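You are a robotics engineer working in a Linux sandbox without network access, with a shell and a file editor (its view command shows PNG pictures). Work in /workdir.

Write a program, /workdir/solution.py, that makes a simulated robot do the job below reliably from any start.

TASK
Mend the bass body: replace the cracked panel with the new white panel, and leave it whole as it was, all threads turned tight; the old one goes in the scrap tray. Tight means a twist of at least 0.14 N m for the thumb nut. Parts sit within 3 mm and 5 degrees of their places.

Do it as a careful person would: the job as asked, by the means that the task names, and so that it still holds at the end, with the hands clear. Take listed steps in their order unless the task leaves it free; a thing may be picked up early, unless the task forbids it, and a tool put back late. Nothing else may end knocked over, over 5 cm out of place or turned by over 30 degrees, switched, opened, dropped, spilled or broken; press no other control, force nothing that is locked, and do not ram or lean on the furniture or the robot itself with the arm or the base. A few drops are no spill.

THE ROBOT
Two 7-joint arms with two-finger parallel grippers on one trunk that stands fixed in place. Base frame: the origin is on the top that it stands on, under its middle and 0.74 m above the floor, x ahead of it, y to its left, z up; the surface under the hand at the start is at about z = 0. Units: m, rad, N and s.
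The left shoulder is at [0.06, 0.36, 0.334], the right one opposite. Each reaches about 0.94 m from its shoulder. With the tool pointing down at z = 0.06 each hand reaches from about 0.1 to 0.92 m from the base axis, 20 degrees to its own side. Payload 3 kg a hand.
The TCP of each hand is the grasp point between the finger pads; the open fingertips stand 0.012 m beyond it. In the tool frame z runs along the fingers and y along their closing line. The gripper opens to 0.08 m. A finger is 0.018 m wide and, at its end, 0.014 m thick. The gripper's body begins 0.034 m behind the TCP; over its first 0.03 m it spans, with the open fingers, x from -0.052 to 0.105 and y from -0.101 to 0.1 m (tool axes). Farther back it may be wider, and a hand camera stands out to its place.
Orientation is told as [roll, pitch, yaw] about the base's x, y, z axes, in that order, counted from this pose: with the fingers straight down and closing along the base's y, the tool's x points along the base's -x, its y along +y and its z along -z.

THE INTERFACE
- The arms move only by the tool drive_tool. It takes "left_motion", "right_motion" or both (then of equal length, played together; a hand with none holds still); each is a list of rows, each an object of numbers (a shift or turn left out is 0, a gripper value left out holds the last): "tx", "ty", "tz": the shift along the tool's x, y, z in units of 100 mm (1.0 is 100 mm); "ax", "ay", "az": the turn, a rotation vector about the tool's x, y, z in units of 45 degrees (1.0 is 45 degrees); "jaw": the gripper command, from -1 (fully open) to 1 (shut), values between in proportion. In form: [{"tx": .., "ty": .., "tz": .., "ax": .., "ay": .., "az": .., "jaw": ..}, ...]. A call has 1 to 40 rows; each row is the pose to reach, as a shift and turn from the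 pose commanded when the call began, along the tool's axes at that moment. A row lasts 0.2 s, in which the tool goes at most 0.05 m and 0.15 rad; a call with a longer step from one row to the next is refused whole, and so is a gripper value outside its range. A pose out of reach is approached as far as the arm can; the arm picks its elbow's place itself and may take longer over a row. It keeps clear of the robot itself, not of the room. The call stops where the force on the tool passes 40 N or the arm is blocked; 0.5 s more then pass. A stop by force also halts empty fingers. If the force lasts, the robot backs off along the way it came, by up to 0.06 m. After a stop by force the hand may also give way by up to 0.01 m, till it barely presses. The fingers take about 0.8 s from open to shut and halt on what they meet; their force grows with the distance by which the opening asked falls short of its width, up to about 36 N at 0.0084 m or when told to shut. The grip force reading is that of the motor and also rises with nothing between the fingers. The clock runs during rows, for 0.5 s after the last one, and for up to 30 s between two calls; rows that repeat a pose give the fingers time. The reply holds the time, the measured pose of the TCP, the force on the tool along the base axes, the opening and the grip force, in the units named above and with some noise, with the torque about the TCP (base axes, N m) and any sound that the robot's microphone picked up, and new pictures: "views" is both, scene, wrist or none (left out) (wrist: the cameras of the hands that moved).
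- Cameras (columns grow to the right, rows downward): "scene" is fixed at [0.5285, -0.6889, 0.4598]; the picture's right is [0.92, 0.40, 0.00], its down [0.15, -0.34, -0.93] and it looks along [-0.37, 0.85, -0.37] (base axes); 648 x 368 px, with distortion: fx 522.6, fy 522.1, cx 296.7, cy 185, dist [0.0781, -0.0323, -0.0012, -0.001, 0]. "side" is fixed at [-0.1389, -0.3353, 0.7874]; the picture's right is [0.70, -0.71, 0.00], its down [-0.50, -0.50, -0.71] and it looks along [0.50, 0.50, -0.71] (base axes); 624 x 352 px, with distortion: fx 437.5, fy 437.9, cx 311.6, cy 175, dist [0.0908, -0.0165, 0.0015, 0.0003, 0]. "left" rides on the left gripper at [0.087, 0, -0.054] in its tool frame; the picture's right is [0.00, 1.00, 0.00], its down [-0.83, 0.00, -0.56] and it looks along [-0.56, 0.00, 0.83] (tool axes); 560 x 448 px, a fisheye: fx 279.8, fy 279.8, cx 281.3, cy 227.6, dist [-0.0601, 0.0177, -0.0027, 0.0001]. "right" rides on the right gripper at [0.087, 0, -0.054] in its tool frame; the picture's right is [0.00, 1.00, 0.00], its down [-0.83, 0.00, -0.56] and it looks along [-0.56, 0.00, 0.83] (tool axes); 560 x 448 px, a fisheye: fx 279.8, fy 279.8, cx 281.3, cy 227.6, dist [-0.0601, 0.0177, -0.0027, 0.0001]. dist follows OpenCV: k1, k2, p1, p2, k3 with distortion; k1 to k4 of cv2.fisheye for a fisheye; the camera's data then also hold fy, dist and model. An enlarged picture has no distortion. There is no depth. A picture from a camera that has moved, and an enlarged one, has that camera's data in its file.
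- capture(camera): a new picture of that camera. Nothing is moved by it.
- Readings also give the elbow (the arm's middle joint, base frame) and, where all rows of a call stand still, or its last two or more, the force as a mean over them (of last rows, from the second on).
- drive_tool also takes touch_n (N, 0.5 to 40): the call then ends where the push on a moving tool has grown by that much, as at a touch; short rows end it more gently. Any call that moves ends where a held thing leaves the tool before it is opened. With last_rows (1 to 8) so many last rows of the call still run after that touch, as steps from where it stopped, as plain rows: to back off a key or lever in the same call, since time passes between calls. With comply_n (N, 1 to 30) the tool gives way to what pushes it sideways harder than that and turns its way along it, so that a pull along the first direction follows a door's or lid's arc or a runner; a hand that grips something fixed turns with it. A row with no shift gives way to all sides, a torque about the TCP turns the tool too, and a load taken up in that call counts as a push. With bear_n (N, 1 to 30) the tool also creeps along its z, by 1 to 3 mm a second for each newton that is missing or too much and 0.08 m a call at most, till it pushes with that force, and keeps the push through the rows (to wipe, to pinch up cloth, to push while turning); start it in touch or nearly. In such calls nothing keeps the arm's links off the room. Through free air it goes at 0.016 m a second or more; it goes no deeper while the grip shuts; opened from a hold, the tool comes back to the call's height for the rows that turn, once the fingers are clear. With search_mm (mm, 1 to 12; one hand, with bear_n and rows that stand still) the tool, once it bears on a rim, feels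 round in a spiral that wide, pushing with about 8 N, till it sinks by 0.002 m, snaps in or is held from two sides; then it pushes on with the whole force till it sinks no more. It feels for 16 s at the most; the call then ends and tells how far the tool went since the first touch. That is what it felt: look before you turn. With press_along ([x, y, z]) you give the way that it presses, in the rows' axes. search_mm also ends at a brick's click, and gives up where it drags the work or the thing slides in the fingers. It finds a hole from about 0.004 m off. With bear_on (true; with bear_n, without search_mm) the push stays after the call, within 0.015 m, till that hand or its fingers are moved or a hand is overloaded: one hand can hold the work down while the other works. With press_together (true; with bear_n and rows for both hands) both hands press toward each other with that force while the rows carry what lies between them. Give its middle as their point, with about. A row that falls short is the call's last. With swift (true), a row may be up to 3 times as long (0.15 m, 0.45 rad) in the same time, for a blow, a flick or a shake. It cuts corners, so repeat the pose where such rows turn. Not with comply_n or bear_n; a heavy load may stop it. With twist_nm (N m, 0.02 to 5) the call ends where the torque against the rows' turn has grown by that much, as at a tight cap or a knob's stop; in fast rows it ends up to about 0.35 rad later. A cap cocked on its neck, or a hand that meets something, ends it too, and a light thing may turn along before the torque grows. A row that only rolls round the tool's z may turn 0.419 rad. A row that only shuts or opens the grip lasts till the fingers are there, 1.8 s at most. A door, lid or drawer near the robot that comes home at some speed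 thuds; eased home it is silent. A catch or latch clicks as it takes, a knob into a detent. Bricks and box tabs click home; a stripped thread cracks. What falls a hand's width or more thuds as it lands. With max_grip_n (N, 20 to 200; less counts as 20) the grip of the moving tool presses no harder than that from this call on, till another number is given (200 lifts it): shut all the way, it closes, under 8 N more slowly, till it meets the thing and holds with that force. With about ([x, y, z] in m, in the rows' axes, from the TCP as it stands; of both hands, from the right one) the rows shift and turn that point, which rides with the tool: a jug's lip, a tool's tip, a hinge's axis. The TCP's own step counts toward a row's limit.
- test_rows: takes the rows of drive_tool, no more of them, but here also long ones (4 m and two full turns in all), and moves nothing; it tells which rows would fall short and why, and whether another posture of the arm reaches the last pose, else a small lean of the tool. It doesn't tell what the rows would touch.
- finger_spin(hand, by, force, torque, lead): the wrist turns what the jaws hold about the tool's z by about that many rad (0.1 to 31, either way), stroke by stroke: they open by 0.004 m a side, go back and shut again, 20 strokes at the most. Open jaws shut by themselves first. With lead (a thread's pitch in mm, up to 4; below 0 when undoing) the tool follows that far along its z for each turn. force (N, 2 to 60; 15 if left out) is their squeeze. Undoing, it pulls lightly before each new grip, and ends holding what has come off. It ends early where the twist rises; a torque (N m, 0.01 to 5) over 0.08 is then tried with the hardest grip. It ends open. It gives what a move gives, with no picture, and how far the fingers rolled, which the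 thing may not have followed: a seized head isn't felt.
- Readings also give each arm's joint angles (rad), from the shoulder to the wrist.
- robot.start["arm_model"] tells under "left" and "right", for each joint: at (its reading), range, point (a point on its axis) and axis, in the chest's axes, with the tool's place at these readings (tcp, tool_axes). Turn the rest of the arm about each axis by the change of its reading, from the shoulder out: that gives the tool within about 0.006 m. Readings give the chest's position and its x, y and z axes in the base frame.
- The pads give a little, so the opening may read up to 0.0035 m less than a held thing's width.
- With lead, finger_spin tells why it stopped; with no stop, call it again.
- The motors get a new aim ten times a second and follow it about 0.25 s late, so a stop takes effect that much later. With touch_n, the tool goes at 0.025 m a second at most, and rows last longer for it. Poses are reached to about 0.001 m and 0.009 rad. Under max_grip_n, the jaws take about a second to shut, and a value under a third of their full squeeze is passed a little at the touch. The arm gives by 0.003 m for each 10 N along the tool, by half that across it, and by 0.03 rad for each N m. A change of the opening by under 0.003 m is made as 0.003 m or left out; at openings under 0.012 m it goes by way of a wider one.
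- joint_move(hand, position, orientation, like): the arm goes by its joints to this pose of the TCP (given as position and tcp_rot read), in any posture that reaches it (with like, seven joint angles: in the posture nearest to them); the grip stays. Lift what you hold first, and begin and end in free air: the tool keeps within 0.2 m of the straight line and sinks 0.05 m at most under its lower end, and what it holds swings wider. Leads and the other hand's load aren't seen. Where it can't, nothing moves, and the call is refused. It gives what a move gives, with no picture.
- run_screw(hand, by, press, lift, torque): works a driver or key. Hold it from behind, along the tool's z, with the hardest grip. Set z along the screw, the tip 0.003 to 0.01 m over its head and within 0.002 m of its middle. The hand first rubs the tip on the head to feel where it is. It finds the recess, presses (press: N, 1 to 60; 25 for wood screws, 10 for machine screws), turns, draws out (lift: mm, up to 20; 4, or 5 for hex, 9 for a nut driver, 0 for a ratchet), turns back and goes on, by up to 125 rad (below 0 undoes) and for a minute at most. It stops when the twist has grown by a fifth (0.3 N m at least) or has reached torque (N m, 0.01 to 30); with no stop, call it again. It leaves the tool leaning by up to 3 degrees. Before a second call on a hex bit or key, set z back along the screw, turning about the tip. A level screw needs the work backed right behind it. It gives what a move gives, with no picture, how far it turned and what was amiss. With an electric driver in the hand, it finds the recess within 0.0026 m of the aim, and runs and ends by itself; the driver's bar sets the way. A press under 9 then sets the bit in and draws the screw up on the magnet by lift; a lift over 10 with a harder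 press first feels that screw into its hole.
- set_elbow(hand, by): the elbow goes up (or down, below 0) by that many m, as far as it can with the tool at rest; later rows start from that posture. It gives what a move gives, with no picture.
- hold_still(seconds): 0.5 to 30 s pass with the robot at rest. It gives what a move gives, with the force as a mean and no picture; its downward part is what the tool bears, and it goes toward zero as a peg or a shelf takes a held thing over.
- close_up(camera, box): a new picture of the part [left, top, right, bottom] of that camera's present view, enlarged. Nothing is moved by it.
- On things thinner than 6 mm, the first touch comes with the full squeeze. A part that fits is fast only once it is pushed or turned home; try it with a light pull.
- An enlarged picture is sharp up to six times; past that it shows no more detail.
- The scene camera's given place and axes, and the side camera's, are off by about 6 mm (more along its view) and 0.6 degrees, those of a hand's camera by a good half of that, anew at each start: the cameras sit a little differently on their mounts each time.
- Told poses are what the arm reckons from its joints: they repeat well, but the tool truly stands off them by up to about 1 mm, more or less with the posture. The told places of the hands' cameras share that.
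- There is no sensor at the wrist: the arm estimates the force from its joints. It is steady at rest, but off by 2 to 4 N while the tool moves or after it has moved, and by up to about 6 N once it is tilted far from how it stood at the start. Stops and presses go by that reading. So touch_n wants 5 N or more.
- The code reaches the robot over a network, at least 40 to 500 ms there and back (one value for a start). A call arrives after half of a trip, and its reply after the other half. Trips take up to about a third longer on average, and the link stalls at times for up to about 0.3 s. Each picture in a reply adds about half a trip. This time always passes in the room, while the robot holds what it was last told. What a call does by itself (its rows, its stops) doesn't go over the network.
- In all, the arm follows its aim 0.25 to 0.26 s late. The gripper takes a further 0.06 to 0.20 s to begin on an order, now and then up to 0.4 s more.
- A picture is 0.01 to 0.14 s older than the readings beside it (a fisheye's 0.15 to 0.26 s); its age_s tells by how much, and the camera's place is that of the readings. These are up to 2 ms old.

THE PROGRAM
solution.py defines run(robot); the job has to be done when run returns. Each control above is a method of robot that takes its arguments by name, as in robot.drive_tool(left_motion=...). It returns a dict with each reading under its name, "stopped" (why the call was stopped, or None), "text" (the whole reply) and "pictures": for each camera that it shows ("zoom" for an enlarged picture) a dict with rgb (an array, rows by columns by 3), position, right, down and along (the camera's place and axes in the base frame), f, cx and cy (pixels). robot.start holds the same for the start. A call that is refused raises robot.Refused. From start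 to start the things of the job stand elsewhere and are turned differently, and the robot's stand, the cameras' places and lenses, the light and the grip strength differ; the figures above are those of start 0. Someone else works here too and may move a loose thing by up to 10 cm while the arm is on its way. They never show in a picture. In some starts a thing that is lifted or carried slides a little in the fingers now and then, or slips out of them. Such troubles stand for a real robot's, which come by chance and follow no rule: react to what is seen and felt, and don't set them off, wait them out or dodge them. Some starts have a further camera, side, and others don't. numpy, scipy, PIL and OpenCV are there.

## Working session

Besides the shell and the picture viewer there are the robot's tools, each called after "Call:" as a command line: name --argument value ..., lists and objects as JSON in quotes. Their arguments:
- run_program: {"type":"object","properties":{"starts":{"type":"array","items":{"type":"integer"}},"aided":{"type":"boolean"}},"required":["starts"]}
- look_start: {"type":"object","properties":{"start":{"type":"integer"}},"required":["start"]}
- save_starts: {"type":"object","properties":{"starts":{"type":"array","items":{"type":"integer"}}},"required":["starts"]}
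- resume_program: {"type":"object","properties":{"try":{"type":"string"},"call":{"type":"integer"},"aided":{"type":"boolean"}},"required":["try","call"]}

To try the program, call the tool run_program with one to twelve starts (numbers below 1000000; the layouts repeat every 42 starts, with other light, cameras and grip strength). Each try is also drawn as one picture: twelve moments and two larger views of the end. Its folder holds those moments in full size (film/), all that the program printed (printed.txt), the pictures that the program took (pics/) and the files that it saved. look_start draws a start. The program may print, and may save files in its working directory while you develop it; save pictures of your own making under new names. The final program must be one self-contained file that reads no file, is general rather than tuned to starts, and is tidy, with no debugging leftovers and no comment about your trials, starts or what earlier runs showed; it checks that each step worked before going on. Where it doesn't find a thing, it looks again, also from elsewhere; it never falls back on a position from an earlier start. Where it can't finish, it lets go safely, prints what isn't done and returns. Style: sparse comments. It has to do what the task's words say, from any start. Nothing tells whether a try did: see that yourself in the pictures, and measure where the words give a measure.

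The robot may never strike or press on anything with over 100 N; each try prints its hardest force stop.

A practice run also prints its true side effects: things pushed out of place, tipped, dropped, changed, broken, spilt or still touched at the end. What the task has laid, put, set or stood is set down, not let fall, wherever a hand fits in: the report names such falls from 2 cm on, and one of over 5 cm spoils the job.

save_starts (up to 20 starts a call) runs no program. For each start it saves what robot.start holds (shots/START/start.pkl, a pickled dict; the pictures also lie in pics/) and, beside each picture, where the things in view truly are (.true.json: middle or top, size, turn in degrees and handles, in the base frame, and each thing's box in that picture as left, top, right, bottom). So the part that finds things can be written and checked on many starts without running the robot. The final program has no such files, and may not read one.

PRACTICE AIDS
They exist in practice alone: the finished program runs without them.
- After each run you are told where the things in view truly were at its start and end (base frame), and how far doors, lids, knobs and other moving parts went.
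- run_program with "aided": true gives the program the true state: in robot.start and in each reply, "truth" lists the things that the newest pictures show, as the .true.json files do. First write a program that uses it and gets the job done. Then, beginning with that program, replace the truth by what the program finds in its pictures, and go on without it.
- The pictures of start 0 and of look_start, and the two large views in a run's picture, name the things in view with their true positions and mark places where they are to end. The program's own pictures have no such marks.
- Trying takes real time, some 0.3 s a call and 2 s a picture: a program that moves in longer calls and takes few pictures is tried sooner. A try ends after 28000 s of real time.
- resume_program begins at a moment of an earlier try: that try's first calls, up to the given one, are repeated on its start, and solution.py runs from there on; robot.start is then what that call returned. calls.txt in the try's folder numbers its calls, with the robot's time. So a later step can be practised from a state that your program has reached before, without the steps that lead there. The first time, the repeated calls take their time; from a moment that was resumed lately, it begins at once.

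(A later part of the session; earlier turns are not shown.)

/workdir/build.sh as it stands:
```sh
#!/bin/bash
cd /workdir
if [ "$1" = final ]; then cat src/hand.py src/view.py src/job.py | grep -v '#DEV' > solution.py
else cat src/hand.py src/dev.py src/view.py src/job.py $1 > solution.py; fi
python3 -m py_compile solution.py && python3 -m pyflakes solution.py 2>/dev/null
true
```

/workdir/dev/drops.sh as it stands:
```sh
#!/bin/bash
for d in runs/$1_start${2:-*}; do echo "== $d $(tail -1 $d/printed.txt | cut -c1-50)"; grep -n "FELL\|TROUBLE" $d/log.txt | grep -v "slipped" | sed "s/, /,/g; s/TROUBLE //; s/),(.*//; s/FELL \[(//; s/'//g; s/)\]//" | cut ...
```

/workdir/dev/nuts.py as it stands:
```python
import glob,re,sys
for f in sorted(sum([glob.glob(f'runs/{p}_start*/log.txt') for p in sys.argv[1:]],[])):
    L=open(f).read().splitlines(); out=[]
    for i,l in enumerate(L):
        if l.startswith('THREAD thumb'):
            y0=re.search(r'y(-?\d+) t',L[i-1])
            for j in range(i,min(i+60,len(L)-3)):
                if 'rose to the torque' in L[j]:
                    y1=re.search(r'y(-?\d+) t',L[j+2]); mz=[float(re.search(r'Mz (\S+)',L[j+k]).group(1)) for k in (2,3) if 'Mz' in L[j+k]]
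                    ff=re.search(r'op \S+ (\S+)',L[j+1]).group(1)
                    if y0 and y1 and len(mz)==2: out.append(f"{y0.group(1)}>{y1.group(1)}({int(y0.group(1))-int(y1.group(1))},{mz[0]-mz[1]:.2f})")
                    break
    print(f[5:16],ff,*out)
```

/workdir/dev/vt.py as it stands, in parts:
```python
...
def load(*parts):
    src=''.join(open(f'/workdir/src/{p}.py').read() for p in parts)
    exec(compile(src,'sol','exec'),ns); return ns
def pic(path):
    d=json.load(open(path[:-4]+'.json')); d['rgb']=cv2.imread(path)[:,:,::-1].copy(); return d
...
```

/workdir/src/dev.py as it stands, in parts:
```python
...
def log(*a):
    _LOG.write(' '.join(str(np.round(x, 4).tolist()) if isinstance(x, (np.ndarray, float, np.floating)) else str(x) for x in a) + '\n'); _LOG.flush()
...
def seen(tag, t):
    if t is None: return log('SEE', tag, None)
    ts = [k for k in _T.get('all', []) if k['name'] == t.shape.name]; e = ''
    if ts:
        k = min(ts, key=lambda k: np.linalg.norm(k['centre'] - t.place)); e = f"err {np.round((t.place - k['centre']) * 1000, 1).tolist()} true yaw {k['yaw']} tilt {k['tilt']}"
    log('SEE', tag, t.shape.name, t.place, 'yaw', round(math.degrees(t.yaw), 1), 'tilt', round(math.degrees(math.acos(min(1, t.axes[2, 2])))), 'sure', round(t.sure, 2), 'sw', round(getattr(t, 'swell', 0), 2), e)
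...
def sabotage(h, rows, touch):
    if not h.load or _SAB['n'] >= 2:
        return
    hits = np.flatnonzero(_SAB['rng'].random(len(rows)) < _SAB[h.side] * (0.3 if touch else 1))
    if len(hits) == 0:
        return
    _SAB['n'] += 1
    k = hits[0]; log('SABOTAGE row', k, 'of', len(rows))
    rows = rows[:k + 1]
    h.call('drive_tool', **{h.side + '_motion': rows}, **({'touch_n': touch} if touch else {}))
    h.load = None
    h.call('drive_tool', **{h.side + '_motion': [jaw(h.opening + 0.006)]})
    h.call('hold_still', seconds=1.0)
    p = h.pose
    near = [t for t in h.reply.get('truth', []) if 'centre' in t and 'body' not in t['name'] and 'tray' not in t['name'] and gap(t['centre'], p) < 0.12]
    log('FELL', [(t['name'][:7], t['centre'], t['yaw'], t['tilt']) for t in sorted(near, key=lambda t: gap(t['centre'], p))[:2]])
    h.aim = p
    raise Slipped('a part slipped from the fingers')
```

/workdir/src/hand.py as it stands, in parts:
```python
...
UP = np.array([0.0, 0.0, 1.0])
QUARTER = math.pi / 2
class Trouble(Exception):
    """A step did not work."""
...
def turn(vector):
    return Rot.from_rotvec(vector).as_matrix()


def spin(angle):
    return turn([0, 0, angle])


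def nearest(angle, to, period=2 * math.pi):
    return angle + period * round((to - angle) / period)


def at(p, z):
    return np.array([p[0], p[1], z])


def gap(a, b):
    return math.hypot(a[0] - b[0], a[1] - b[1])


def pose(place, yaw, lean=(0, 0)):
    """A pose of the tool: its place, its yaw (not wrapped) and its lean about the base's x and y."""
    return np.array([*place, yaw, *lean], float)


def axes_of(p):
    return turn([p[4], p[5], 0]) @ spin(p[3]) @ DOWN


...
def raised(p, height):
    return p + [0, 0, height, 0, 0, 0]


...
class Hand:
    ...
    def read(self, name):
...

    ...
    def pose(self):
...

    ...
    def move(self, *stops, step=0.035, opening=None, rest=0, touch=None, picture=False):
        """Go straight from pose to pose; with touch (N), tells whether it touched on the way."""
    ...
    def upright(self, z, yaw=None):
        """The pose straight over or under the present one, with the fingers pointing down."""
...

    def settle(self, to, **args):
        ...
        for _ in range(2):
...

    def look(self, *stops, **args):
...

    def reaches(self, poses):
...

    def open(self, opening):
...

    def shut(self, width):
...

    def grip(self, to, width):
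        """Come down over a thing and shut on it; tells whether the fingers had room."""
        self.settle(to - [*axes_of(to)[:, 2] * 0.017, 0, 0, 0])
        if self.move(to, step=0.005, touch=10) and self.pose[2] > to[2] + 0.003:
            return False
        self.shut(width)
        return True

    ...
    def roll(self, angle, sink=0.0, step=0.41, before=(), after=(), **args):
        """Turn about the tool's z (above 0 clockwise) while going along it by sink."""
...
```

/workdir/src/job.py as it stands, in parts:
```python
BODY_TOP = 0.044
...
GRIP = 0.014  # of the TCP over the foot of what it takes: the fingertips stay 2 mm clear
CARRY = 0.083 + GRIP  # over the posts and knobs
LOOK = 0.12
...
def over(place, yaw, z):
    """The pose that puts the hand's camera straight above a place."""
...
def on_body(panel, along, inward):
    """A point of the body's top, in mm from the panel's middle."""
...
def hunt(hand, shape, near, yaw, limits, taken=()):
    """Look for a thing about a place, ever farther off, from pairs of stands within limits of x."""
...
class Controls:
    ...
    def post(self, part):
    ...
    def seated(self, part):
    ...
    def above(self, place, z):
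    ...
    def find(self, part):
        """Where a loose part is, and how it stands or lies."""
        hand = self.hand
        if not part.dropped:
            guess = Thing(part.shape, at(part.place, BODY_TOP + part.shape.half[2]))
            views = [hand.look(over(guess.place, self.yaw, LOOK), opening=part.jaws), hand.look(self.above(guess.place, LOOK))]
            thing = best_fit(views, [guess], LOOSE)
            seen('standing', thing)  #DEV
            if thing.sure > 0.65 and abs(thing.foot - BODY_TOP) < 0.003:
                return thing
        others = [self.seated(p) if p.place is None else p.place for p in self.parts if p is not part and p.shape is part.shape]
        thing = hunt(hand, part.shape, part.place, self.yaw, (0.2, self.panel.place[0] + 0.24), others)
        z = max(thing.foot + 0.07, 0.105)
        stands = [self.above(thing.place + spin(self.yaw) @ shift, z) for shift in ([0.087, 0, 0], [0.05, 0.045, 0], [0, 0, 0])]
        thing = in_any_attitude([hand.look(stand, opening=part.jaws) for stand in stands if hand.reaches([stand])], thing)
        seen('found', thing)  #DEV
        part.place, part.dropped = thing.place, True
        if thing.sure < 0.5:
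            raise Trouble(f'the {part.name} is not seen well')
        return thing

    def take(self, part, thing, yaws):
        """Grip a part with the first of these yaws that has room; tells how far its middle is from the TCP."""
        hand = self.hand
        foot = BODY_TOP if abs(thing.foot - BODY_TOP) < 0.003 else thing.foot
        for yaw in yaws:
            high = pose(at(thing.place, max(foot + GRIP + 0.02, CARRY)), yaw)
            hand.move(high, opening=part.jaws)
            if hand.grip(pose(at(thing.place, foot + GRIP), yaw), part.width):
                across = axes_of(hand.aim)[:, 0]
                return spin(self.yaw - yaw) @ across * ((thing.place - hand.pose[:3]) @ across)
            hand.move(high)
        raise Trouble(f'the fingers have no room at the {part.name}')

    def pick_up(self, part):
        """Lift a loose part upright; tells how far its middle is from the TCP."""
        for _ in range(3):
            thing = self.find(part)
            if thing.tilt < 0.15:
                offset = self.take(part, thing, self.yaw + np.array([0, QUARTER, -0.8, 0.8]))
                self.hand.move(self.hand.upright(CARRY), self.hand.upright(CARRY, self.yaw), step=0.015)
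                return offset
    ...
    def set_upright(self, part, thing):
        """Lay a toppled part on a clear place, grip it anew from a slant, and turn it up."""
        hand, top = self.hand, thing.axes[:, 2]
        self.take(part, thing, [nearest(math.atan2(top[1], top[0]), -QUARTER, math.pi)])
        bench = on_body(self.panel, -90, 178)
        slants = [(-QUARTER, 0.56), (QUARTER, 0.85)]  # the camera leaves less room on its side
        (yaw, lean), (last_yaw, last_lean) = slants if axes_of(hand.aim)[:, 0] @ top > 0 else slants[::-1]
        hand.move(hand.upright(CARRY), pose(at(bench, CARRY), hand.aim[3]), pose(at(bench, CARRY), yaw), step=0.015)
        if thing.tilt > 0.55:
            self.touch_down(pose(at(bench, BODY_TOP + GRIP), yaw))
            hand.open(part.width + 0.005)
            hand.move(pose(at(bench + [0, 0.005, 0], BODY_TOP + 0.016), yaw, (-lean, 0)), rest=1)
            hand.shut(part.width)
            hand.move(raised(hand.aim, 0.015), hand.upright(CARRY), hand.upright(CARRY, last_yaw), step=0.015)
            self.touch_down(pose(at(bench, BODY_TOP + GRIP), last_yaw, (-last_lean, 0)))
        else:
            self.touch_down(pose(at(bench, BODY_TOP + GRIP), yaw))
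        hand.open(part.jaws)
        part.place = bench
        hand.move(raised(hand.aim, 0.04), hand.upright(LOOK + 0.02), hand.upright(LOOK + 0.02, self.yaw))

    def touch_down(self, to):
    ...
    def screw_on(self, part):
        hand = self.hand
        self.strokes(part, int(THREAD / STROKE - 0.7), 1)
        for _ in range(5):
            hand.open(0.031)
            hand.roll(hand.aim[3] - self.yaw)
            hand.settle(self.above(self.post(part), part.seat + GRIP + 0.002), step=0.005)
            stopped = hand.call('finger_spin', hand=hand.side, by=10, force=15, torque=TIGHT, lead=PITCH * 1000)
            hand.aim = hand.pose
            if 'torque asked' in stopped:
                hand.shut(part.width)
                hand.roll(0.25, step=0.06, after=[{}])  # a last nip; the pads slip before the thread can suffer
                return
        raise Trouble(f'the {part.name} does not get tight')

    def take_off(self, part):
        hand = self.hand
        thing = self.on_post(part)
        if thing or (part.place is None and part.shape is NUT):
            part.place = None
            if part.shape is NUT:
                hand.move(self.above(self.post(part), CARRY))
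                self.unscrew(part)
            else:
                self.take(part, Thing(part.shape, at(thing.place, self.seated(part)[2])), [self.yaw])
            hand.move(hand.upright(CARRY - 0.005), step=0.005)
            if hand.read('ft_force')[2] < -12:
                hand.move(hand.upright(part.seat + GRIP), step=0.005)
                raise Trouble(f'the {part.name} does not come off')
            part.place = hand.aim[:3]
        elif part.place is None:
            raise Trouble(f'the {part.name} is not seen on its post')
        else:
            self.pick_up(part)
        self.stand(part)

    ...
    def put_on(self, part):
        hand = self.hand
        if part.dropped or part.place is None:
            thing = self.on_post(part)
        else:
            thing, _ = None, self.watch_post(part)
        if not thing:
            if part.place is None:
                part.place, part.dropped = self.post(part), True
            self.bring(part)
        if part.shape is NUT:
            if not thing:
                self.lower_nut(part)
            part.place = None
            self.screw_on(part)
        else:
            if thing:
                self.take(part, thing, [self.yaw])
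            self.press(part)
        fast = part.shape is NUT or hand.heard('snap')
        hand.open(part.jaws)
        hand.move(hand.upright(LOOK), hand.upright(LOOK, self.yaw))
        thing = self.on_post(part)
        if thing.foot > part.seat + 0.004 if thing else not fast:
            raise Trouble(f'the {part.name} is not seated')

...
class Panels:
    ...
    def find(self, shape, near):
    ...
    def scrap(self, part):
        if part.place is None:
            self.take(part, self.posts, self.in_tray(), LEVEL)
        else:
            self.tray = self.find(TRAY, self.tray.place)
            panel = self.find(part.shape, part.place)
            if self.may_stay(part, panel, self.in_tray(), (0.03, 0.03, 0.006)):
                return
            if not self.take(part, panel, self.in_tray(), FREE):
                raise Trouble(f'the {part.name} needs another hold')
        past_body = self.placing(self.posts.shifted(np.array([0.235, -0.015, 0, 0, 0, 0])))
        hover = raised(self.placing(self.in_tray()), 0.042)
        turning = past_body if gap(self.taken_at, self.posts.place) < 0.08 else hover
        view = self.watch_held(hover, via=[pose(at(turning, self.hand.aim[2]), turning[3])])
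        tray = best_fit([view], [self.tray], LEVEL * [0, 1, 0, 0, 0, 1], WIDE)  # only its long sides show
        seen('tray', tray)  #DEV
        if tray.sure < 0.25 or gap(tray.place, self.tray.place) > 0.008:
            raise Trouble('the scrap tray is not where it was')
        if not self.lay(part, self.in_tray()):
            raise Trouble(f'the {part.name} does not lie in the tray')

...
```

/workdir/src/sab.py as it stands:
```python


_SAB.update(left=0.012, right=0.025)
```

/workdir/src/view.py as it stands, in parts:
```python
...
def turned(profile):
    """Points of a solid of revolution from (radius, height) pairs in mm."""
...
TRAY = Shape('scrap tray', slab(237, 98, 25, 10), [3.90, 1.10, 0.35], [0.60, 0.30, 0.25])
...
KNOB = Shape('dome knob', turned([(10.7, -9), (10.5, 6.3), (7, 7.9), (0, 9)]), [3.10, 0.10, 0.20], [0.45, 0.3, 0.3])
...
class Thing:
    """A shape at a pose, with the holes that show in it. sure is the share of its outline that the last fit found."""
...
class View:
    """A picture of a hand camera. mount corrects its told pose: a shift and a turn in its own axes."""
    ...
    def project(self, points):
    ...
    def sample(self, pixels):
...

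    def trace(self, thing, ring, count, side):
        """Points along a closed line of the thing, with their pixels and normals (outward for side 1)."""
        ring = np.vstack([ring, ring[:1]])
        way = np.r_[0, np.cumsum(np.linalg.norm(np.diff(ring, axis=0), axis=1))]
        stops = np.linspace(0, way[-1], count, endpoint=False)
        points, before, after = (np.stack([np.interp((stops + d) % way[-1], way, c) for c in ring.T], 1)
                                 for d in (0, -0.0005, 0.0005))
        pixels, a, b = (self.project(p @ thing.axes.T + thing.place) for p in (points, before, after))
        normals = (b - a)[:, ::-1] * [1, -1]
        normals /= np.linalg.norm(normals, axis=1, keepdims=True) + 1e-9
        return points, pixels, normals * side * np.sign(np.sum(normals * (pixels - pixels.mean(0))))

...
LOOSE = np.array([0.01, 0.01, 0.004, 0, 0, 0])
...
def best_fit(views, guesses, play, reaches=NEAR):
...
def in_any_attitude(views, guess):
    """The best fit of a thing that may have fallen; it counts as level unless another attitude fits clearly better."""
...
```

View /workdir/v/m.png

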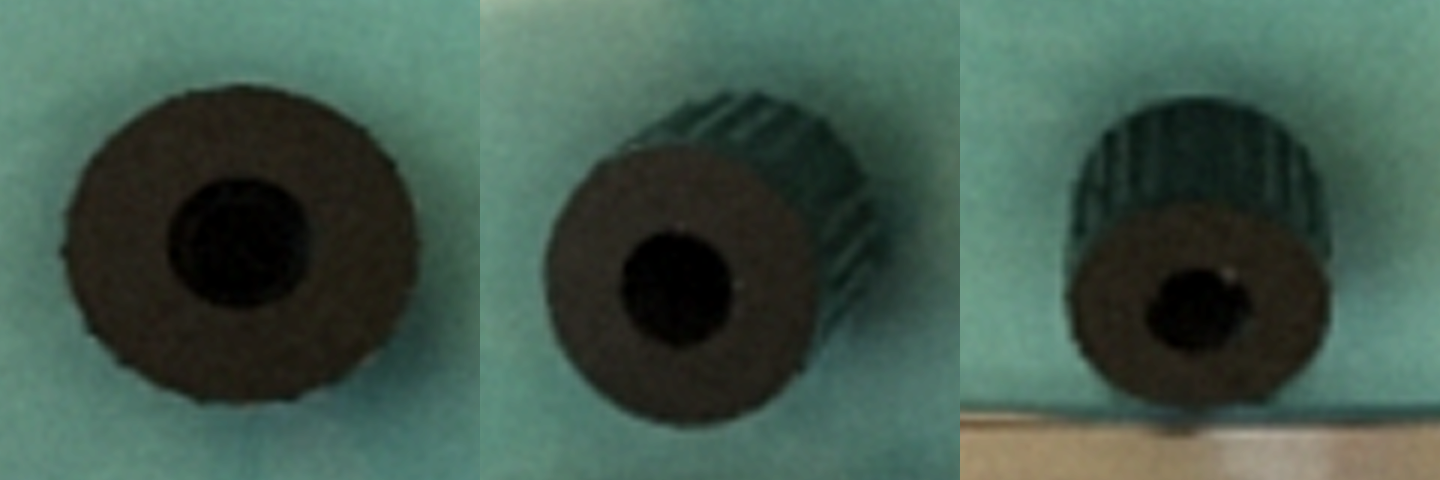

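```bash
cd /workdir && python3 - <<'EOF'
def sub(path, a, b):
    s=open(path).read(); assert s.count(a)==1, (s.count(a), a); open(path,'w').write(s.replace(a,b))
J='src/job.py'; H='src/hand.py'; V='src/view.py'
sub(H,'''    def grip(self, to, width):
        """Come down over a thing and shut on it; tells whether the fingers had room."""
        self.settle(to - [*axes_of(to)[:, 2] * 0.017, 0, 0, 0])
        if self.move(to, step=0.005, touch=10) and self.pose[2] > to[2] + 0.003:
            return False
''','''    def grip(self, to, width, slack=0.003):
        """Come down over a thing and shut on it; tells whether the fingers got to within slack of their depth."""
        self.settle(to - [*axes_of(to)[:, 2] * (self.aim[2] - to[2]), 0, 0, 0])
        if self.move(to, step=0.005, touch=10):
            if self.pose[2] > to[2] + slack:
                return False
            self.move(raised(self.aim, 0.001))
''')
sub(V,'''    def trace(self, thing, ring, count, side):
''','''    def sees_bore(self, thing):
        """Whether the top of a standing thing has a dark middle."""
        middle, rim = (self.sample(self.project(turned([(r, 0)]) + thing.place + UP * thing.shape.half[2])[None]).mean()
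                       for r in (2, 7))
        log('BORE', thing.shape.name, middle, rim)  #DEV
        return middle < 0.5 * rim

    def trace(self, thing, ring, count, side):
''')
sub(J,'''        """Where a loose part is, and how it stands or lies."""
        hand = self.hand
        if not part.dropped:
            guess = Thing(part.shape, at(part.place, BODY_TOP + part.shape.half[2]))
            views = [hand.look(over(guess.place, self.yaw, LOOK), opening=part.jaws), hand.look(self.above(guess.place, LOOK))]
            thing = best_fit(views, [guess], LOOSE)
            seen('standing', thing)  #DEV
            if thing.sure > 0.65 and abs(thing.foot - BODY_TOP) < 0.003:
                return thing
        others = [self.seated(p) if p.place is None else p.place for p in self.parts if p is not part and p.shape is part.shape]
        thing = hunt(hand, part.shape, part.place, self.yaw, (0.2, self.panel.place[0] + 0.24), others)
        z = max(thing.foot + 0.07, 0.105)
        stands = [self.above(thing.place + spin(self.yaw) @ shift, z) for shift in ([0.087, 0, 0], [0.05, 0.045, 0], [0, 0, 0])]
        thing = in_any_attitude([hand.look(stand, opening=part.jaws) for stand in stands if hand.reaches([stand])], thing)
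        seen('found', thing)  #DEV
        part.place, part.dropped = thing.place, True
        if thing.sure < 0.5:
            raise Trouble(f'the {part.name} is not seen well')
        return thing

    def take(self, part, thing, yaws):
        """Grip a part with the first of these yaws that has room; tells how far its middle is from the TCP."""
        hand = self.hand
        foot = BODY_TOP if abs(thing.foot - BODY_TOP) < 0.003 else thing.foot
        for yaw in yaws:
            high = pose(at(thing.place, max(foot + GRIP + 0.02, CARRY)), yaw)
            hand.move(high, opening=part.jaws)
            if hand.grip(pose(at(thing.place, foot + GRIP), yaw), part.width):
                across = axes_of(hand.aim)[:, 0]
                return spin(self.yaw - yaw) @ across * ((thing.place - hand.pose[:3]) @ across)
            hand.move(high)
        raise Trouble(f'the fingers have no room at the {part.name}')

    def pick_up(self, part):
        """Lift a loose part upright; tells how far its middle is from the TCP."""
        for _ in range(3):
            thing = self.find(part)
            if thing.tilt < 0.15:
                offset = self.take(part, thing, self.yaw + np.array([0, QUARTER, -0.8, 0.8]))
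                self.hand.move(self.hand.upright(CARRY), self.hand.upright(CARRY, self.yaw), step=0.015)
                return offset
            self.set_upright(part, thing)
        raise Trouble(f'the {part.name} does not stand')

    def set_upright(self, part, thing):
        """Lay a toppled part on a clear place, grip it anew from a slant, and turn it up."""
        hand, top = self.hand, thing.axes[:, 2]
        self.take(part, thing, [nearest(math.atan2(top[1], top[0]), -QUARTER, math.pi)])
        bench = on_body(self.panel, -90, 178)
        slants = [(-QUARTER, 0.56), (QUARTER, 0.85)]  # the camera leaves less room on its side
        (yaw, lean), (last_yaw, last_lean) = slants if axes_of(hand.aim)[:, 0] @ top > 0 else slants[::-1]
        hand.move(hand.upright(CARRY), pose(at(bench, CARRY), hand.aim[3]), pose(at(bench, CARRY), yaw), step=0.015)
        if thing.tilt > 0.55:
            self.touch_down(pose(at(bench, BODY_TOP + GRIP), yaw))
            hand.open(part.width + 0.005)
''','''        """Where a loose part is, and how it stands or lies."""
        hand = self.hand
        if not part.dropped:
            guess = Thing(part.shape, at(part.place, BODY_TOP + part.shape.half[2]))
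            views = [hand.look(over(guess.place, self.yaw, LOOK), opening=part.jaws), hand.look(self.above(guess.place, LOOK))]
            thing = best_fit(views, [guess], LOOSE)
            seen('standing', thing)  #DEV
            part.dropped = thing.sure < 0.65 or abs(thing.foot - BODY_TOP) > 0.003
        if part.dropped:
            others = [self.seated(p) if p.place is None else p.place for p in self.parts if p is not part and p.shape is part.shape]
            thing = hunt(hand, part.shape, part.place, self.yaw, (0.2, self.panel.place[0] + 0.24), others)
            z = max(thing.foot + 0.07, 0.105)
            stands = [self.above(thing.place + spin(self.yaw) @ shift, z) for shift in ([0.087, 0, 0], [0.05, 0.045, 0], [0, 0, 0])]
            views = [hand.look(stand, opening=part.jaws) for stand in stands if hand.reaches([stand])]
            thing = in_any_attitude(views, thing)
            seen('found', thing)  #DEV
            part.place = thing.place
            if thing.sure < 0.5:
                raise Trouble(f'the {part.name} is not seen well')
        if part.shape is KNOB and thing.tilt < 0.15 and views[0].sees_bore(thing):
            thing = best_fit(views, [Thing(KNOB, thing.place, turn([math.pi, 0, 0]))], LOOSE)
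        return thing

    def take(self, part, thing, yaws, slack=0.003):
        """Grip a part with the first of these yaws that has room; tells whether one had."""
        hand = self.hand
        foot = BODY_TOP if abs(thing.foot - BODY_TOP) < 0.003 else thing.foot
        for yaw in yaws:
            high = pose(at(thing.place, max(foot + GRIP + 0.02, CARRY)), yaw)
            hand.move(high, opening=part.jaws)
            if hand.grip(pose(at(thing.place, foot + GRIP), yaw), part.width, slack):
                return True
            hand.move(high)
        return False

    def take_on_post(self, part, thing):
        if not self.take(part, thing, [self.yaw]):
            raise Trouble(f'the fingers have no room at the {part.name}')

    def pick_up(self, part):
        """Lift a loose part upright; tells how far its middle is from the TCP."""
        hand = self.hand
        for _ in range(4):
            thing = self.find(part)
            if thing.tilt < 0.15 and self.take(part, thing, self.yaw + np.array([0, QUARTER, -0.8, 0.8])):
                offset = (thing.place - hand.pose[:3]) @ axes_of(hand.aim)[:, 0]
                hand.move(hand.upright(CARRY), hand.upright(CARRY, self.yaw), step=0.015)
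                return offset * axes_of(hand.aim)[:, 0]
            self.set_upright(part, thing)
        raise Trouble(f'the {part.name} does not stand')

    def set_upright(self, part, thing):
        """Move a part to a clear place; if it lies, grip it anew from a slant and turn it up."""
        hand, top = self.hand, thing.axes[:, 2]
        lies = 0.55 < thing.tilt < 2.6
        yaws = math.atan2(top[1], top[0]) + np.array([0, 0.3, -0.3] if lies else [0, QUARTER, -0.8, 0.8])
        slack = max(2 * (thing.place[2] - thing.foot) - 0.006, 0.003)
        if not self.take(part, thing, [nearest(yaw, -QUARTER, math.pi) for yaw in yaws], slack):
            raise Trouble(f'the fingers have no room at the {part.name}')
        bench, high = on_body(self.panel, -90, 178), CARRY + 0.012
        slants = [(-QUARTER, 0.56), (QUARTER, 0.85)]  # the camera leaves less room on its side
        (yaw, lean), (last_yaw, last_lean) = slants[::-1] if lies and axes_of(hand.aim)[:, 0] @ top < 0 else slants
        hand.move(hand.upright(high), pose(at(bench, high), hand.aim[3]), pose(at(bench, high), yaw), step=0.015)
        self.touch_down(pose(at(bench, BODY_TOP + GRIP), yaw))
        if thing.tilt > 0.55:
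            hand.open(part.width + 0.005)
''')
sub(J,'''        else:
            self.touch_down(pose(at(bench, BODY_TOP + GRIP), yaw))
        hand.open(part.jaws)
        part.place = bench
''','''        hand.open(part.jaws)
        part.place, part.dropped = bench, True
''')
sub(J,"self.take(part, Thing(part.shape, at(thing.place, self.seated(part)[2])), [self.yaw])","self.take_on_post(part, Thing(part.shape, at(thing.place, self.seated(part)[2])))")
sub(J,"                self.take(part, thing, [self.yaw])\n","                self.take_on_post(part, thing)\n")
sub(J,'''                hand.shut(part.width)
                hand.roll(0.25, step=0.06, after=[{}])  # a last nip; the pads slip before the thread can suffer
''','''                hand.roll(hand.aim[3] - self.yaw)
                hand.settle(self.above(self.post(part), part.seat + GRIP), step=0.005)
                hand.shut(part.width)
                hand.roll(0.9, step=0.08, after=[{}])  # a last nip; the pads slip before the thread can suffer
''')
sub(J,'''            self.tray = self.find(TRAY, self.tray.place)
            panel = self.find(part.shape, part.place)
''','''            panel = self.find(part.shape, part.place)
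            if gap(panel.place, self.tray.place) > 0.2:
                self.tray = self.find(TRAY, self.tray.place)
''')
EOF
./build.sh src/sab.py
cat > dev/fl2.py <<'EOF'
import sys,os; sys.path.insert(0,'dev')
from vt import *
S=load('hand','view'); globals().update(S)
res=[]
S['log']=lambda *a: res.append(round(float(a[2]/a[3]),2))
for d in sorted(glob.glob('runs/031_start*'))+['runs/032_start62']:
    L=open(d+'/log.txt').read()
    m=np.array(eval(re.findall(r'MOUNT (\[.*?\])',L)[0]))/1000
    ps=[np.array(eval(x)) for x in re.findall(r'SEE (?:standing|found) dome knob (\[.*?\])',L)]
    for f in sorted(glob.glob(d+'/pics/*_left.json')):
        p=json.load(open(f))['position']
        for q in ps:
            if gap(p,q)<0.004 and p[2]<0.18: View(pic(f[:-5]+'.png'),m,True).sees_bore(Thing(KNOB,q))
print(res)
EOF
python3 dev/fl2.py
```

```text
[0.89, 0.87, 0.88, 0.89, 0.89, 0.89, 0.9, 0.93, 0.91, 0.9, 0.88, 0.9, 0.9, 0.91, 0.9, 0.87, 0.9, 0.89, 0.85, 0.86, 0.88, 0.88, 0.89, 0.89, 0.88, 0.86, 0.83, 0.84, 0.86, 0.86, 0.83, 0.83, 0.87, 0.9, 0.89, 0.86, 0.06, 0.89, 0.88, 0.87, 0.87, 0.88, 0.05, 0.06]
```

```bash
cd /workdir && sed -i "s/if not h.load or _SAB\['n'\] >= 2:/if not h.load or _SAB['n'] >= (2 if h.side == 'left' else 3):/" src/dev.py && printf "\n\n_SAB.update(left=0.014, right=0.04)\nTRIES = 9\n" > src/sab.py && ./build.sh src/sab.py
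```

```text
(no output)
```

Call:
run_program --starts '[66,67,68,69,70,71,72,73]' --aided true

```text
start 66: the program ran to its end; ended at 1060 s after 522 calls; force stops 0; side effects: none; picture: runs/033_start66/film.png
truly, at the start (base frame, m): white panel middle [0.223, 0.125, 0.012], turned -90.0 degrees; thumb nut middle [0.254, -0.091, 0.056], turned -90.0 degrees; dome knob middle [0.254, -0.091, 0.071], turned -90.0 degrees; thumb nut middle [0.254, -0.139, 0.056], turned -90.0 degrees; dome knob middle [0.254, -0.139, 0.071], turned -90.0 degrees; thumb nut middle [0.254, -0.187, 0.056], turned -90.0 degrees; dome knob middle [0.254, -0.187, 0.071], turned -90.0 degrees; switch tip middle [0.254, -0.235, 0.067], turned -90.0 degrees; cracked panel middle [0.254, -0.163, 0.048], turned -90.0 degrees; scrap tray top [0.322, 0.159, 0.004], turned -93.0 degrees; leaflet middle [0.571, 0.213, 0.133], turned -89.0 degrees; bass body middle [0.349, -0.24, 0.038], turned -90.0 degrees; patch plug middle [0.291, -0.671, 0.007], turned 132.0 degrees; scrap tray middle [0.322, 0.159, 0.013], turned -93.0 degrees; patch plug middle [0.249, -0.671, 0.007], turned 8.0 degrees
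truly, at the end (base frame, m): white panel middle [0.255, -0.157, 0.048], turned -91.0 degrees; thumb nut middle [0.257, -0.085, 0.056], turned 105.0 degrees; dome knob middle [0.257, -0.085, 0.071], turned -92.0 degrees; thumb nut middle [0.256, -0.133, 0.056], turned 104.0 degrees; dome knob middle [0.256, -0.133, 0.071], turned -92.0 degrees; thumb nut middle [0.255, -0.181, 0.056], turned 103.0 degrees; dome knob middle [0.255, -0.181, 0.071], turned -91.0 degrees; switch tip middle [0.254, -0.229, 0.067], turned -91.0 degrees; cracked panel middle [0.321, 0.159, 0.008], turned -93.0 degrees; scrap tray top [0.322, 0.159, 0.004], turned -93.0 degrees; bass body middle [0.349, -0.236, 0.038], turned -91.0 degrees; scrap tray middle [0.322, 0.159, 0.013], turned -93.0 degrees; patch plug middle [0.291, -0.671, 0.007], turned 132.0 degrees; patch plug middle [0.249, -0.671, 0.007], turned 8.0 degrees
Done.

start 67: the program ran to its end; ended at 1622 s after 691 calls; force stops 0; side effects: none; picture: runs/033_start67/film.png
truly, at the start (base frame, m): white panel middle [0.273, 0.175, 0.012], turned -90.0 degrees; thumb nut middle [0.304, -0.041, 0.056], turned -90.0 degrees; dome knob middle [0.304, -0.041, 0.071], turned -90.0 degrees; thumb nut middle [0.304, -0.089, 0.056], turned -90.0 degrees; dome knob middle [0.304, -0.089, 0.071], turned -90.0 degrees; thumb nut middle [0.304, -0.137, 0.056], turned -90.0 degrees; dome knob middle [0.304, -0.137, 0.071], turned -90.0 degrees; switch tip middle [0.304, -0.185, 0.067], turned -90.0 degrees; cracked panel middle [0.304, -0.113, 0.048], turned -90.0 degrees; scrap tray top [0.398, 0.195, 0.004], turned -107.0 degrees; leaflet middle [0.615, 0.254, 0.133], turned -95.0 degrees; scrap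 tray middle [0.398, 0.195, 0.013], turned -107.0 degrees; bass body middle [0.399, -0.19, 0.038], turned -90.0 degrees
truly, at the end (base frame, m): white panel middle [0.303, -0.11, 0.048], turned -91.0 degrees; thumb nut middle [0.304, -0.038, 0.056], turned 106.0 degrees; dome knob middle [0.304, -0.038, 0.071], turned -74.0 degrees; thumb nut middle [0.304, -0.086, 0.056], turned 105.0 degrees; dome knob middle [0.304, -0.086, 0.071], turned -91.0 degrees; thumb nut middle [0.304, -0.134, 0.056], turned 88.0 degrees; dome knob middle [0.304, -0.134, 0.071], turned -90.0 degrees; switch tip middle [0.303, -0.182, 0.067], turned -91.0 degrees; cracked panel middle [0.399, 0.195, 0.008], turned -107.0 degrees; scrap tray top [0.398, 0.195, 0.004], turned -107.0 degrees; bass body middle [0.398, -0.188, 0.038], turned -90.0 degrees; patch plug middle [0.341, -0.621, 0.007], turned 132.0 degrees; patch plug middle [0.299, -0.621, 0.007], turned 8.0 degrees; scrap tray middle [0.398, 0.195, 0.013], turned -107.0 degrees; power plug middle [0.257, -0.628, 0.006], turned 8.0 degrees
Done.

start 68: the program ran to its end; ended at 1303 s after 579 calls; force stops 1, the hardest at 40 N; side effects: none; picture: runs/033_start68/film.png
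truly, at the start (base frame, m): white panel middle [0.223, 0.175, 0.012], turned -90.0 degrees; thumb nut middle [0.254, -0.041, 0.056], turned -90.0 degrees; dome knob middle [0.254, -0.041, 0.071], turned -90.0 degrees; thumb nut middle [0.254, -0.089, 0.056], turned -90.0 degrees; dome knob middle [0.254, -0.089, 0.071], turned -90.0 degrees; thumb nut middle [0.254, -0.137, 0.056], turned -90.0 degrees; dome knob middle [0.254, -0.137, 0.071], turned -90.0 degrees; switch tip middle [0.254, -0.185, 0.067], turned -90.0 degrees; cracked panel middle [0.254, -0.113, 0.048], turned -90.0 degrees; scrap tray top [0.329, 0.217, 0.004], turned -82.0 degrees; leaflet middle [0.561, 0.266, 0.133], turned -87.0 degrees; bass body middle [0.349, -0.19, 0.038], turned -90.0 degrees; scrap tray middle [0.329, 0.217, 0.013], turned -82.0 degrees
truly, at the end (base frame, m): white panel middle [0.254, -0.113, 0.048], turned -90.0 degrees; thumb nut middle [0.254, -0.041, 0.056], turned 107.0 degrees; dome knob middle [0.254, -0.041, 0.071], turned -90.0 degrees; thumb nut middle [0.254, -0.089, 0.056], turned 105.0 degrees; dome knob middle [0.254, -0.089, 0.071], turned -89.0 degrees; thumb nut middle [0.254, -0.137, 0.056], turned 105.0 degrees; dome knob middle [0.254, -0.137, 0.071], turned -91.0 degrees; switch tip middle [0.254, -0.185, 0.067], turned -90.0 degrees; cracked panel middle [0.331, 0.215, 0.008], turned -82.0 degrees; scrap tray top [0.329, 0.217, 0.004], turned -82.0 degrees; bass body middle [0.349, -0.19, 0.038], turned -90.0 degrees; patch plug middle [0.291, -0.621, 0.007], turned 132.0 degrees; patch plug middle [0.249, -0.621, 0.007], turned 8.0 degrees; scrap tray middle [0.329, 0.217, 0.013], turned -82.0 degrees
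Done.

start 69: the program ran to its end; ended at 1275 s after 513 calls; force stops 1, the hardest at 40 N; side effects: none; picture: runs/033_start69/film.png
truly, at the start (base frame, m): white panel middle [0.273, 0.125, 0.012], turned -90.0 degrees; thumb nut middle [0.304, -0.091, 0.056], turned -90.0 degrees; dome knob middle [0.304, -0.091, 0.071], turned -90.0 degrees; thumb nut middle [0.304, -0.139, 0.056], turned -90.0 degrees; dome knob middle [0.304, -0.139, 0.071], turned -90.0 degrees; thumb nut middle [0.304, -0.187, 0.056], turned -90.0 degrees; dome knob middle [0.304, -0.187, 0.071], turned -90.0 degrees; switch tip middle [0.304, -0.235, 0.067], turned -90.0 degrees; cracked panel middle [0.304, -0.163, 0.048], turned -90.0 degrees; scrap tray top [0.396, 0.181, 0.004], turned -92.0 degrees; leaflet middle [0.627, 0.21, 0.133], turned -90.0 degrees; scrap tray middle [0.396, 0.181, 0.013], turned -92.0 degrees; bass body middle [0.399, -0.24, 0.038], turned -90.0 degrees; patch plug middle [0.341, -0.671, 0.007], turned 132.0 degrees
truly, at the end (base frame, m): white panel middle [0.304, -0.162, 0.048], turned -90.0 degrees; thumb nut middle [0.304, -0.09, 0.056], turned 107.0 degrees; dome knob middle [0.304, -0.09, 0.071], turned -90.0 degrees; thumb nut middle [0.304, -0.138, 0.056], turned 96.0 degrees; dome knob middle [0.304, -0.138, 0.071], turned -91.0 degrees; thumb nut middle [0.304, -0.186, 0.056], turned 102.0 degrees; dome knob middle [0.304, -0.186, 0.071], turned -91.0 degrees; switch tip middle [0.304, -0.234, 0.067], turned -91.0 degrees; cracked panel middle [0.398, 0.18, 0.008], turned -92.0 degrees; scrap tray top [0.397, 0.181, 0.004], turned -92.0 degrees; bass body middle [0.399, -0.239, 0.038], turned -90.0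 degrees; patch plug middle [0.341, -0.671, 0.007], turned 132.0 degrees; patch plug middle [0.299, -0.671, 0.007], turned 8.0 degrees; power plug middle [0.257, -0.678, 0.006], turned 8.0 degrees
Done.

start 70: the program ran to its end; ended at 1167 s after 591 calls; force stops 0; side effects: none; picture: runs/033_start70/film.png
truly, at the start (base frame, m): white panel middle [0.223, 0.125, 0.012], turned -90.0 degrees; thumb nut middle [0.254, -0.091, 0.056], turned -90.0 degrees; dome knob middle [0.254, -0.091, 0.071], turned -90.0 degrees; thumb nut middle [0.254, -0.139, 0.056], turned -90.0 degrees; dome knob middle [0.254, -0.139, 0.071], turned -90.0 degrees; thumb nut middle [0.254, -0.187, 0.056], turned -90.0 degrees; dome knob middle [0.254, -0.187, 0.071], turned -90.0 degrees; switch tip middle [0.254, -0.235, 0.067], turned -90.0 degrees; cracked panel middle [0.254, -0.163, 0.048], turned -90.0 degrees; scrap tray top [0.316, 0.131, 0.004], turned -90.0 degrees; leaflet middle [0.559, 0.21, 0.133], turned -89.0 degrees; bass body middle [0.349, -0.24, 0.038], turned -90.0 degrees; scrap tray middle [0.316, 0.131, 0.013], turned -90.0 degrees
truly, at the end (base frame, m): white panel middle [0.257, -0.16, 0.048], turned -91.0 degrees; thumb nut middle [0.258, -0.088, 0.056], turned 104.0 degrees; dome knob middle [0.258, -0.088, 0.071], turned -91.0 degrees; thumb nut middle [0.257, -0.136, 0.056], turned 107.0 degrees; dome knob middle [0.257, -0.136, 0.071], turned -91.0 degrees; thumb nut middle [0.257, -0.184, 0.056], turned 103.0 degrees; dome knob middle [0.257, -0.184, 0.071], turned -90.0 degrees; switch tip middle [0.256, -0.232, 0.067], turned -91.0 degrees; cracked panel middle [0.305, 0.131, 0.008], turned -91.0 degrees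; scrap tray top [0.316, 0.131, 0.004], turned -90.0 degrees; bass body middle [0.351, -0.238, 0.038], turned -91.0 degrees; scrap tray middle [0.316, 0.131, 0.013], turned -90.0 degrees; patch plug middle [0.291, -0.671, 0.007], turned 132.0 degrees
Done.

start 71: the program ran to its end; ended at 1268 s after 631 calls; force stops 0; side effects: none; picture: runs/033_start71/film.png
truly, at the start (base frame, m): white panel middle [0.172, 0.241, 0.012], turned -96.0 degrees; thumb nut middle [0.204, 0.009, 0.056], turned -90.0 degrees; dome knob middle [0.204, 0.009, 0.071], turned -90.0 degrees; thumb nut middle [0.204, -0.039, 0.056], turned -90.0 degrees; dome knob middle [0.204, -0.039, 0.071], turned -90.0 degrees; thumb nut middle [0.204, -0.087, 0.056], turned -90.0 degrees; dome knob middle [0.204, -0.087, 0.071], turned -90.0 degrees; switch tip middle [0.204, -0.135, 0.067], turned -90.0 degrees; cracked panel middle [0.204, -0.063, 0.048], turned -90.0 degrees; scrap tray top [0.323, 0.257, 0.004], turned -98.0 degrees; leaflet middle [0.514, 0.306, 0.133], turned -92.0 degrees; scrap tray middle [0.323, 0.257, 0.013], turned -98.0 degrees; bass body middle [0.299, -0.14, 0.038], turned -90.0 degrees
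truly, at the end (base frame, m): white panel middle [0.203, -0.063, 0.048], turned -90.0 degrees; thumb nut middle [0.203, 0.01, 0.056], turned 115.0 degrees; dome knob middle [0.203, 0.01, 0.071], turned -90.0 degrees; thumb nut middle [0.203, -0.038, 0.056], turned 106.0 degrees; dome knob middle [0.203, -0.038, 0.071], turned -90.0 degrees; thumb nut middle [0.203, -0.086, 0.056], turned 105.0 degrees; dome knob middle [0.203, -0.086, 0.071], turned -91.0 degrees; switch tip middle [0.203, -0.135, 0.067], turned -90.0 degrees; cracked panel middle [0.324, 0.254, 0.008], turned -97.0 degrees; scrap tray top [0.323, 0.257, 0.004], turned -98.0 degrees; bass body middle [0.298, -0.139, 0.038], turned -90.0 degrees; patch plug middle [0.241, -0.571, 0.007], turned 132.0 degrees; scrap tray middle [0.323, 0.257, 0.013], turned -98.0 degrees; patch plug middle [0.199, -0.571, 0.007], turned 8.0 degrees
Done.

start 72: the program ran to its end; ended at 750 s after 387 calls; force stops 0; side effects: gb leaflet on the floor; picture: runs/033_start72/film.png
truly, at the start (base frame, m): white panel middle [0.223, 0.125, 0.012], turned -90.0 degrees; thumb nut middle [0.254, -0.091, 0.056], turned -90.0 degrees; dome knob middle [0.254, -0.091, 0.071], turned -90.0 degrees; thumb nut middle [0.254, -0.139, 0.056], turned -90.0 degrees; dome knob middle [0.254, -0.139, 0.071], turned -90.0 degrees; thumb nut middle [0.254, -0.187, 0.056], turned -90.0 degrees; dome knob middle [0.254, -0.187, 0.071], turned -90.0 degrees; switch tip middle [0.254, -0.235, 0.067], turned -90.0 degrees; cracked panel middle [0.254, -0.163, 0.048], turned -90.0 degrees; scrap tray top [0.347, 0.139, 0.004], turned -95.0 degrees; leaflet middle [0.554, 0.217, 0.133], turned -92.0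 degrees; scrap tray middle [0.347, 0.139, 0.013], turned -95.0 degrees; bass body middle [0.349, -0.24, 0.038], turned -90.0 degrees
truly, at the end (base frame, m): white panel middle [0.223, 0.125, 0.012], turned -90.0 degrees; thumb nut middle [0.27, -0.081, 0.056], turned 126.0 degrees; dome knob middle [0.381, -0.049, 0.053], turned -90.0 degrees; thumb nut middle [0.33, -0.084, 0.048], turned 124.0 degrees; dome knob middle [0.38, -0.085, 0.053], turned -90.0 degrees; thumb nut middle [0.33, -0.12, 0.048], turned 129.0 degrees; dome knob middle [0.38, -0.121, 0.053], turned -90.0 degrees; switch tip middle [0.428, -0.078, 0.054], turned 177.0 degrees; cracked panel middle [0.255, -0.162, 0.048], turned -90.0 degrees; scrap tray top [0.347, 0.139, 0.004], turned -95.0 degrees; bass body middle [0.349, -0.239, 0.038], turned -90.0 degrees; scrap tray middle [0.347, 0.139, 0.013], turned -95.0 degrees; patch plug middle [0.291, -0.671, 0.007], turned 132.0 degrees
Stopped, as the left hand cannot reach there. Not done: take off the thumb nut 3; find the scrap tray; scrap the cracked panel; fit the white panel; put on the thumb nut 3; put on the thumb nut 2; put on the thumb nut 1; put on the dome knob 3; put on the dome knob 2; put on the dome knob 1; put on the switch tip

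start 73: the program ran to its end; ended at 1388 s after 775 calls; force stops 14, the hardest at 40 N; side effects: none; picture: runs/033_start73/film.png
truly, at the start (base frame, m): white panel middle [0.273, 0.125, 0.012], turned -90.0 degrees; thumb nut middle [0.304, -0.091, 0.056], turned -90.0 degrees; dome knob middle [0.304, -0.091, 0.071], turned -90.0 degrees; thumb nut middle [0.304, -0.139, 0.056], turned -90.0 degrees; dome knob middle [0.304, -0.139, 0.071], turned -90.0 degrees; thumb nut middle [0.304, -0.187, 0.056], turned -90.0 degrees; dome knob middle [0.304, -0.187, 0.071], turned -90.0 degrees; switch tip middle [0.304, -0.235, 0.067], turned -90.0 degrees; cracked panel middle [0.304, -0.163, 0.048], turned -90.0 degrees; scrap tray top [0.426, 0.184, 0.004], turned -76.0 degrees; leaflet middle [0.627, 0.21, 0.133], turned -90.0 degrees; scrap tray middle [0.426, 0.184, 0.013], turned -76.0 degrees; bass body middle [0.399, -0.24, 0.038], turned -90.0 degrees
truly, at the end (base frame, m): white panel middle [0.304, -0.163, 0.048], turned -90.0 degrees; thumb nut middle [0.304, -0.091, 0.056], turned 113.0 degrees; dome knob middle [0.43, -0.049, 0.053], turned -90.0 degrees; thumb nut middle [0.319, -0.128, 0.056], turned 127.0 degrees; dome knob middle [0.429, -0.086, 0.053], turned -90.0 degrees; thumb nut middle [0.38, -0.121, 0.048], turned 126.0 degrees; dome knob middle [0.43, -0.122, 0.053], turned -90.0 degrees; switch tip middle [0.475, -0.078, 0.054], turned -90.0 degrees; cracked panel middle [0.428, 0.184, 0.008], turned -76.0 degrees; scrap tray top [0.426, 0.184, 0.004], turned -76.0 degrees; bass body middle [0.399, -0.239, 0.038], turned -90.0 degrees; scrap tray middle [0.426, 0.184, 0.013], turned -76.0 degrees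; patch plug middle [0.341, -0.671, 0.007], turned 132.0 degrees; patch plug middle [0.299, -0.671, 0.007], turned 8.0 degrees; power plug middle [0.257, -0.678, 0.006], turned 8.0 degrees
Stopped, as the fingers have no room at the thumb nut 2. Not done: put on the thumb nut 2; put on the thumb nut 1; put on the dome knob 3; put on the dome knob 2; put on the dome knob 1; put on the switch tip
```

```bash
cd /workdir; dev/drops.sh 033; python3 dev/nuts.py 033
```

```text
== runs/033_start66 Done.
76:dome kn,[0.379,-0.048,0.053],-90.0,0;184:thumb n,[0.331,-0.084,0.048],130.0,0;289:cracked,[0.255,-0.161,0.048],-90.0,0;324:cracked,[0.322,0.159,0.008],-93.0,0;347:cracked,[0.322,0.159,0.008],-93.0,0;
== runs/033_start67 Done.
32:switch ,[0.475,-0.027,0.054],-90.0,0;149:thumb n,[0.379,-0.071,0.048],121.0,0;289:cracked,[0.337,0.138,0.029],-94.0,0;312:cracked,[0.334,0.138,0.029],-92.0,0;528:thumb n,[0.304,-0.039,0.056],106.0,0;700:dome kn,[0.429,-0.034,0.053],-91.0,0;731:dome kn,[0.411,-0.041,0.053],-91.0,0;782:dome kn,[0.428,-0.07,0.053],-90.0,0;814:thumb n,[0.304,-0.134,0.056],88.0,0;851:switch ,[0.303,-0.182,0.068],-90.0,1;870:switch ,[0.303,-0.182,0.067],-91.0,0;
== runs/033_start68 Done.
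47:dome kn,[0.379,-0.072,0.053],-90.0,0;78:dome kn,[0.378,-0.072,0.053],-90.0,0;139:dome kn,[0.325,-0.018,0.053],-91.0,0;210:thumb n,[0.329,-0.072,0.048],126.0,0;356:cracked,[0.331,0.215,0.008],-82.0,0;405:white p,[0.254,-0.113,0.048],-91.0,0;433:white p,[0.254,-0.113,0.048],-90.0,0;457:white p,[0.254,-0.113,0.048],-90.0,0;
== runs/033_start69 Done.
60:dome kn,[0.375,-0.108,0.053],-90.0,0;106:dome kn,[0.358,-0.073,0.053],-90.0,0;175:thumb n,[0.304,-0.187,0.064],126.0,0;326:cracked,[0.318,0.026,0.03],-92.0,16;583:thumb n,[0.304,-0.186,0.056],102.0,0;
== runs/033_start70 Done.
47:dome kn,[0.379,-0.122,0.053],-90.0,0;108:dome kn,[0.308,-0.072,0.053],-90.0,0;218:thumb n,[0.33,-0.085,0.048],133.0,0;363:scrap the cracked panel cannot be gripped where it lies;392:white p,[0.226,0.1,0.012],-90.0,0;632:dome kn,[0.347,-0.099,0.053],-91.0,0;706:switch ,[0.256,-0.232,0.072],-91.0,0;
== runs/033_start71 Done.
45:dome kn,[0.312,-0.023,0.053],-91.0,0;108:dome kn,[0.275,0.033,0.053],-90.0,0;289:cracked,[0.222,0.034,0.049],-68.0,1;323:cracked,[0.323,0.255,0.008],-98.0,0;346:cracked,[0.324,0.254,0.008],-98.0,0;406:white p,[0.172,0.242,0.012],-96.0,0;443:white p,[0.167,-0.017,0.048],-88.0,180;470:white p,[0.204,-0.063,0.048],-90.0,180;611:thumb n,[0.279,-0.021,0.048],126.0,0;690:dome kn,[0.258,0.028,0.053],-90.0,0;
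== runs/033_start72 Stopped, as the left hand cannot reach there. Not 
30:switch ,[0.294,-0.22,0.051],-90.0,89;59:switch ,[0.321,-0.226,0.061],-89.0,88;279:thumb n,[0.27,-0.081,0.056],126.0,0;319:take_off the thumb nut 3 is not seen well;411:take_off the thumb nut 3 is not seen well;438:take_off the thumb nut 3 is not seen well;459:take_off the thumb nut 3 is not seen well;486:take_off the thumb nut 3 is not seen well;525:take_off the thumb nut 3 is not seen well;576:take_off the thumb nut 3 is not seen well;581:take_off the left hand cannot reach there;
== runs/033_start73 Stopped, as the fingers have no room at the thumb 
74:thumb n,[0.304,-0.091,0.056],-90.0,0;274:cracked,[0.427,0.183,0.008],-76.0,0;297:cracked,[0.428,0.184,0.008],-76.0,0;344:white p,[0.272,0.125,0.012],-90.0,0;368:white p,[0.273,0.125,0.012],-90.0,0;392:white p,[0.273,0.124,0.012],-90.0,0;443:thumb n,[0.304,-0.091,0.064],136.0,0;500:thumb n,[0.319,-0.128,0.056],127.0,0;556:put_on the fingers have no room at the thumb nut 2;611:put_on the fingers have no room at the thumb nut 2;666:put_on the fingers have no room at the thumb nut 2;720:put_on the fingers have no room at the thumb nut 2;775:put_on the fingers have no room at the thumb nut 2;830:put_on the fingers have no room at the thumb nut 2;885:put_on the fingers have no room at the thumb nut 2;941:put_on the fingers have no room at the thumb nut 2;
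033_start66 0.1
033_start67 0.1
033_start68 0.0
033_start69 0.2
033_start70 0.1
033_start71 0.0
033_start72 0.0
033_start73 0.0
```

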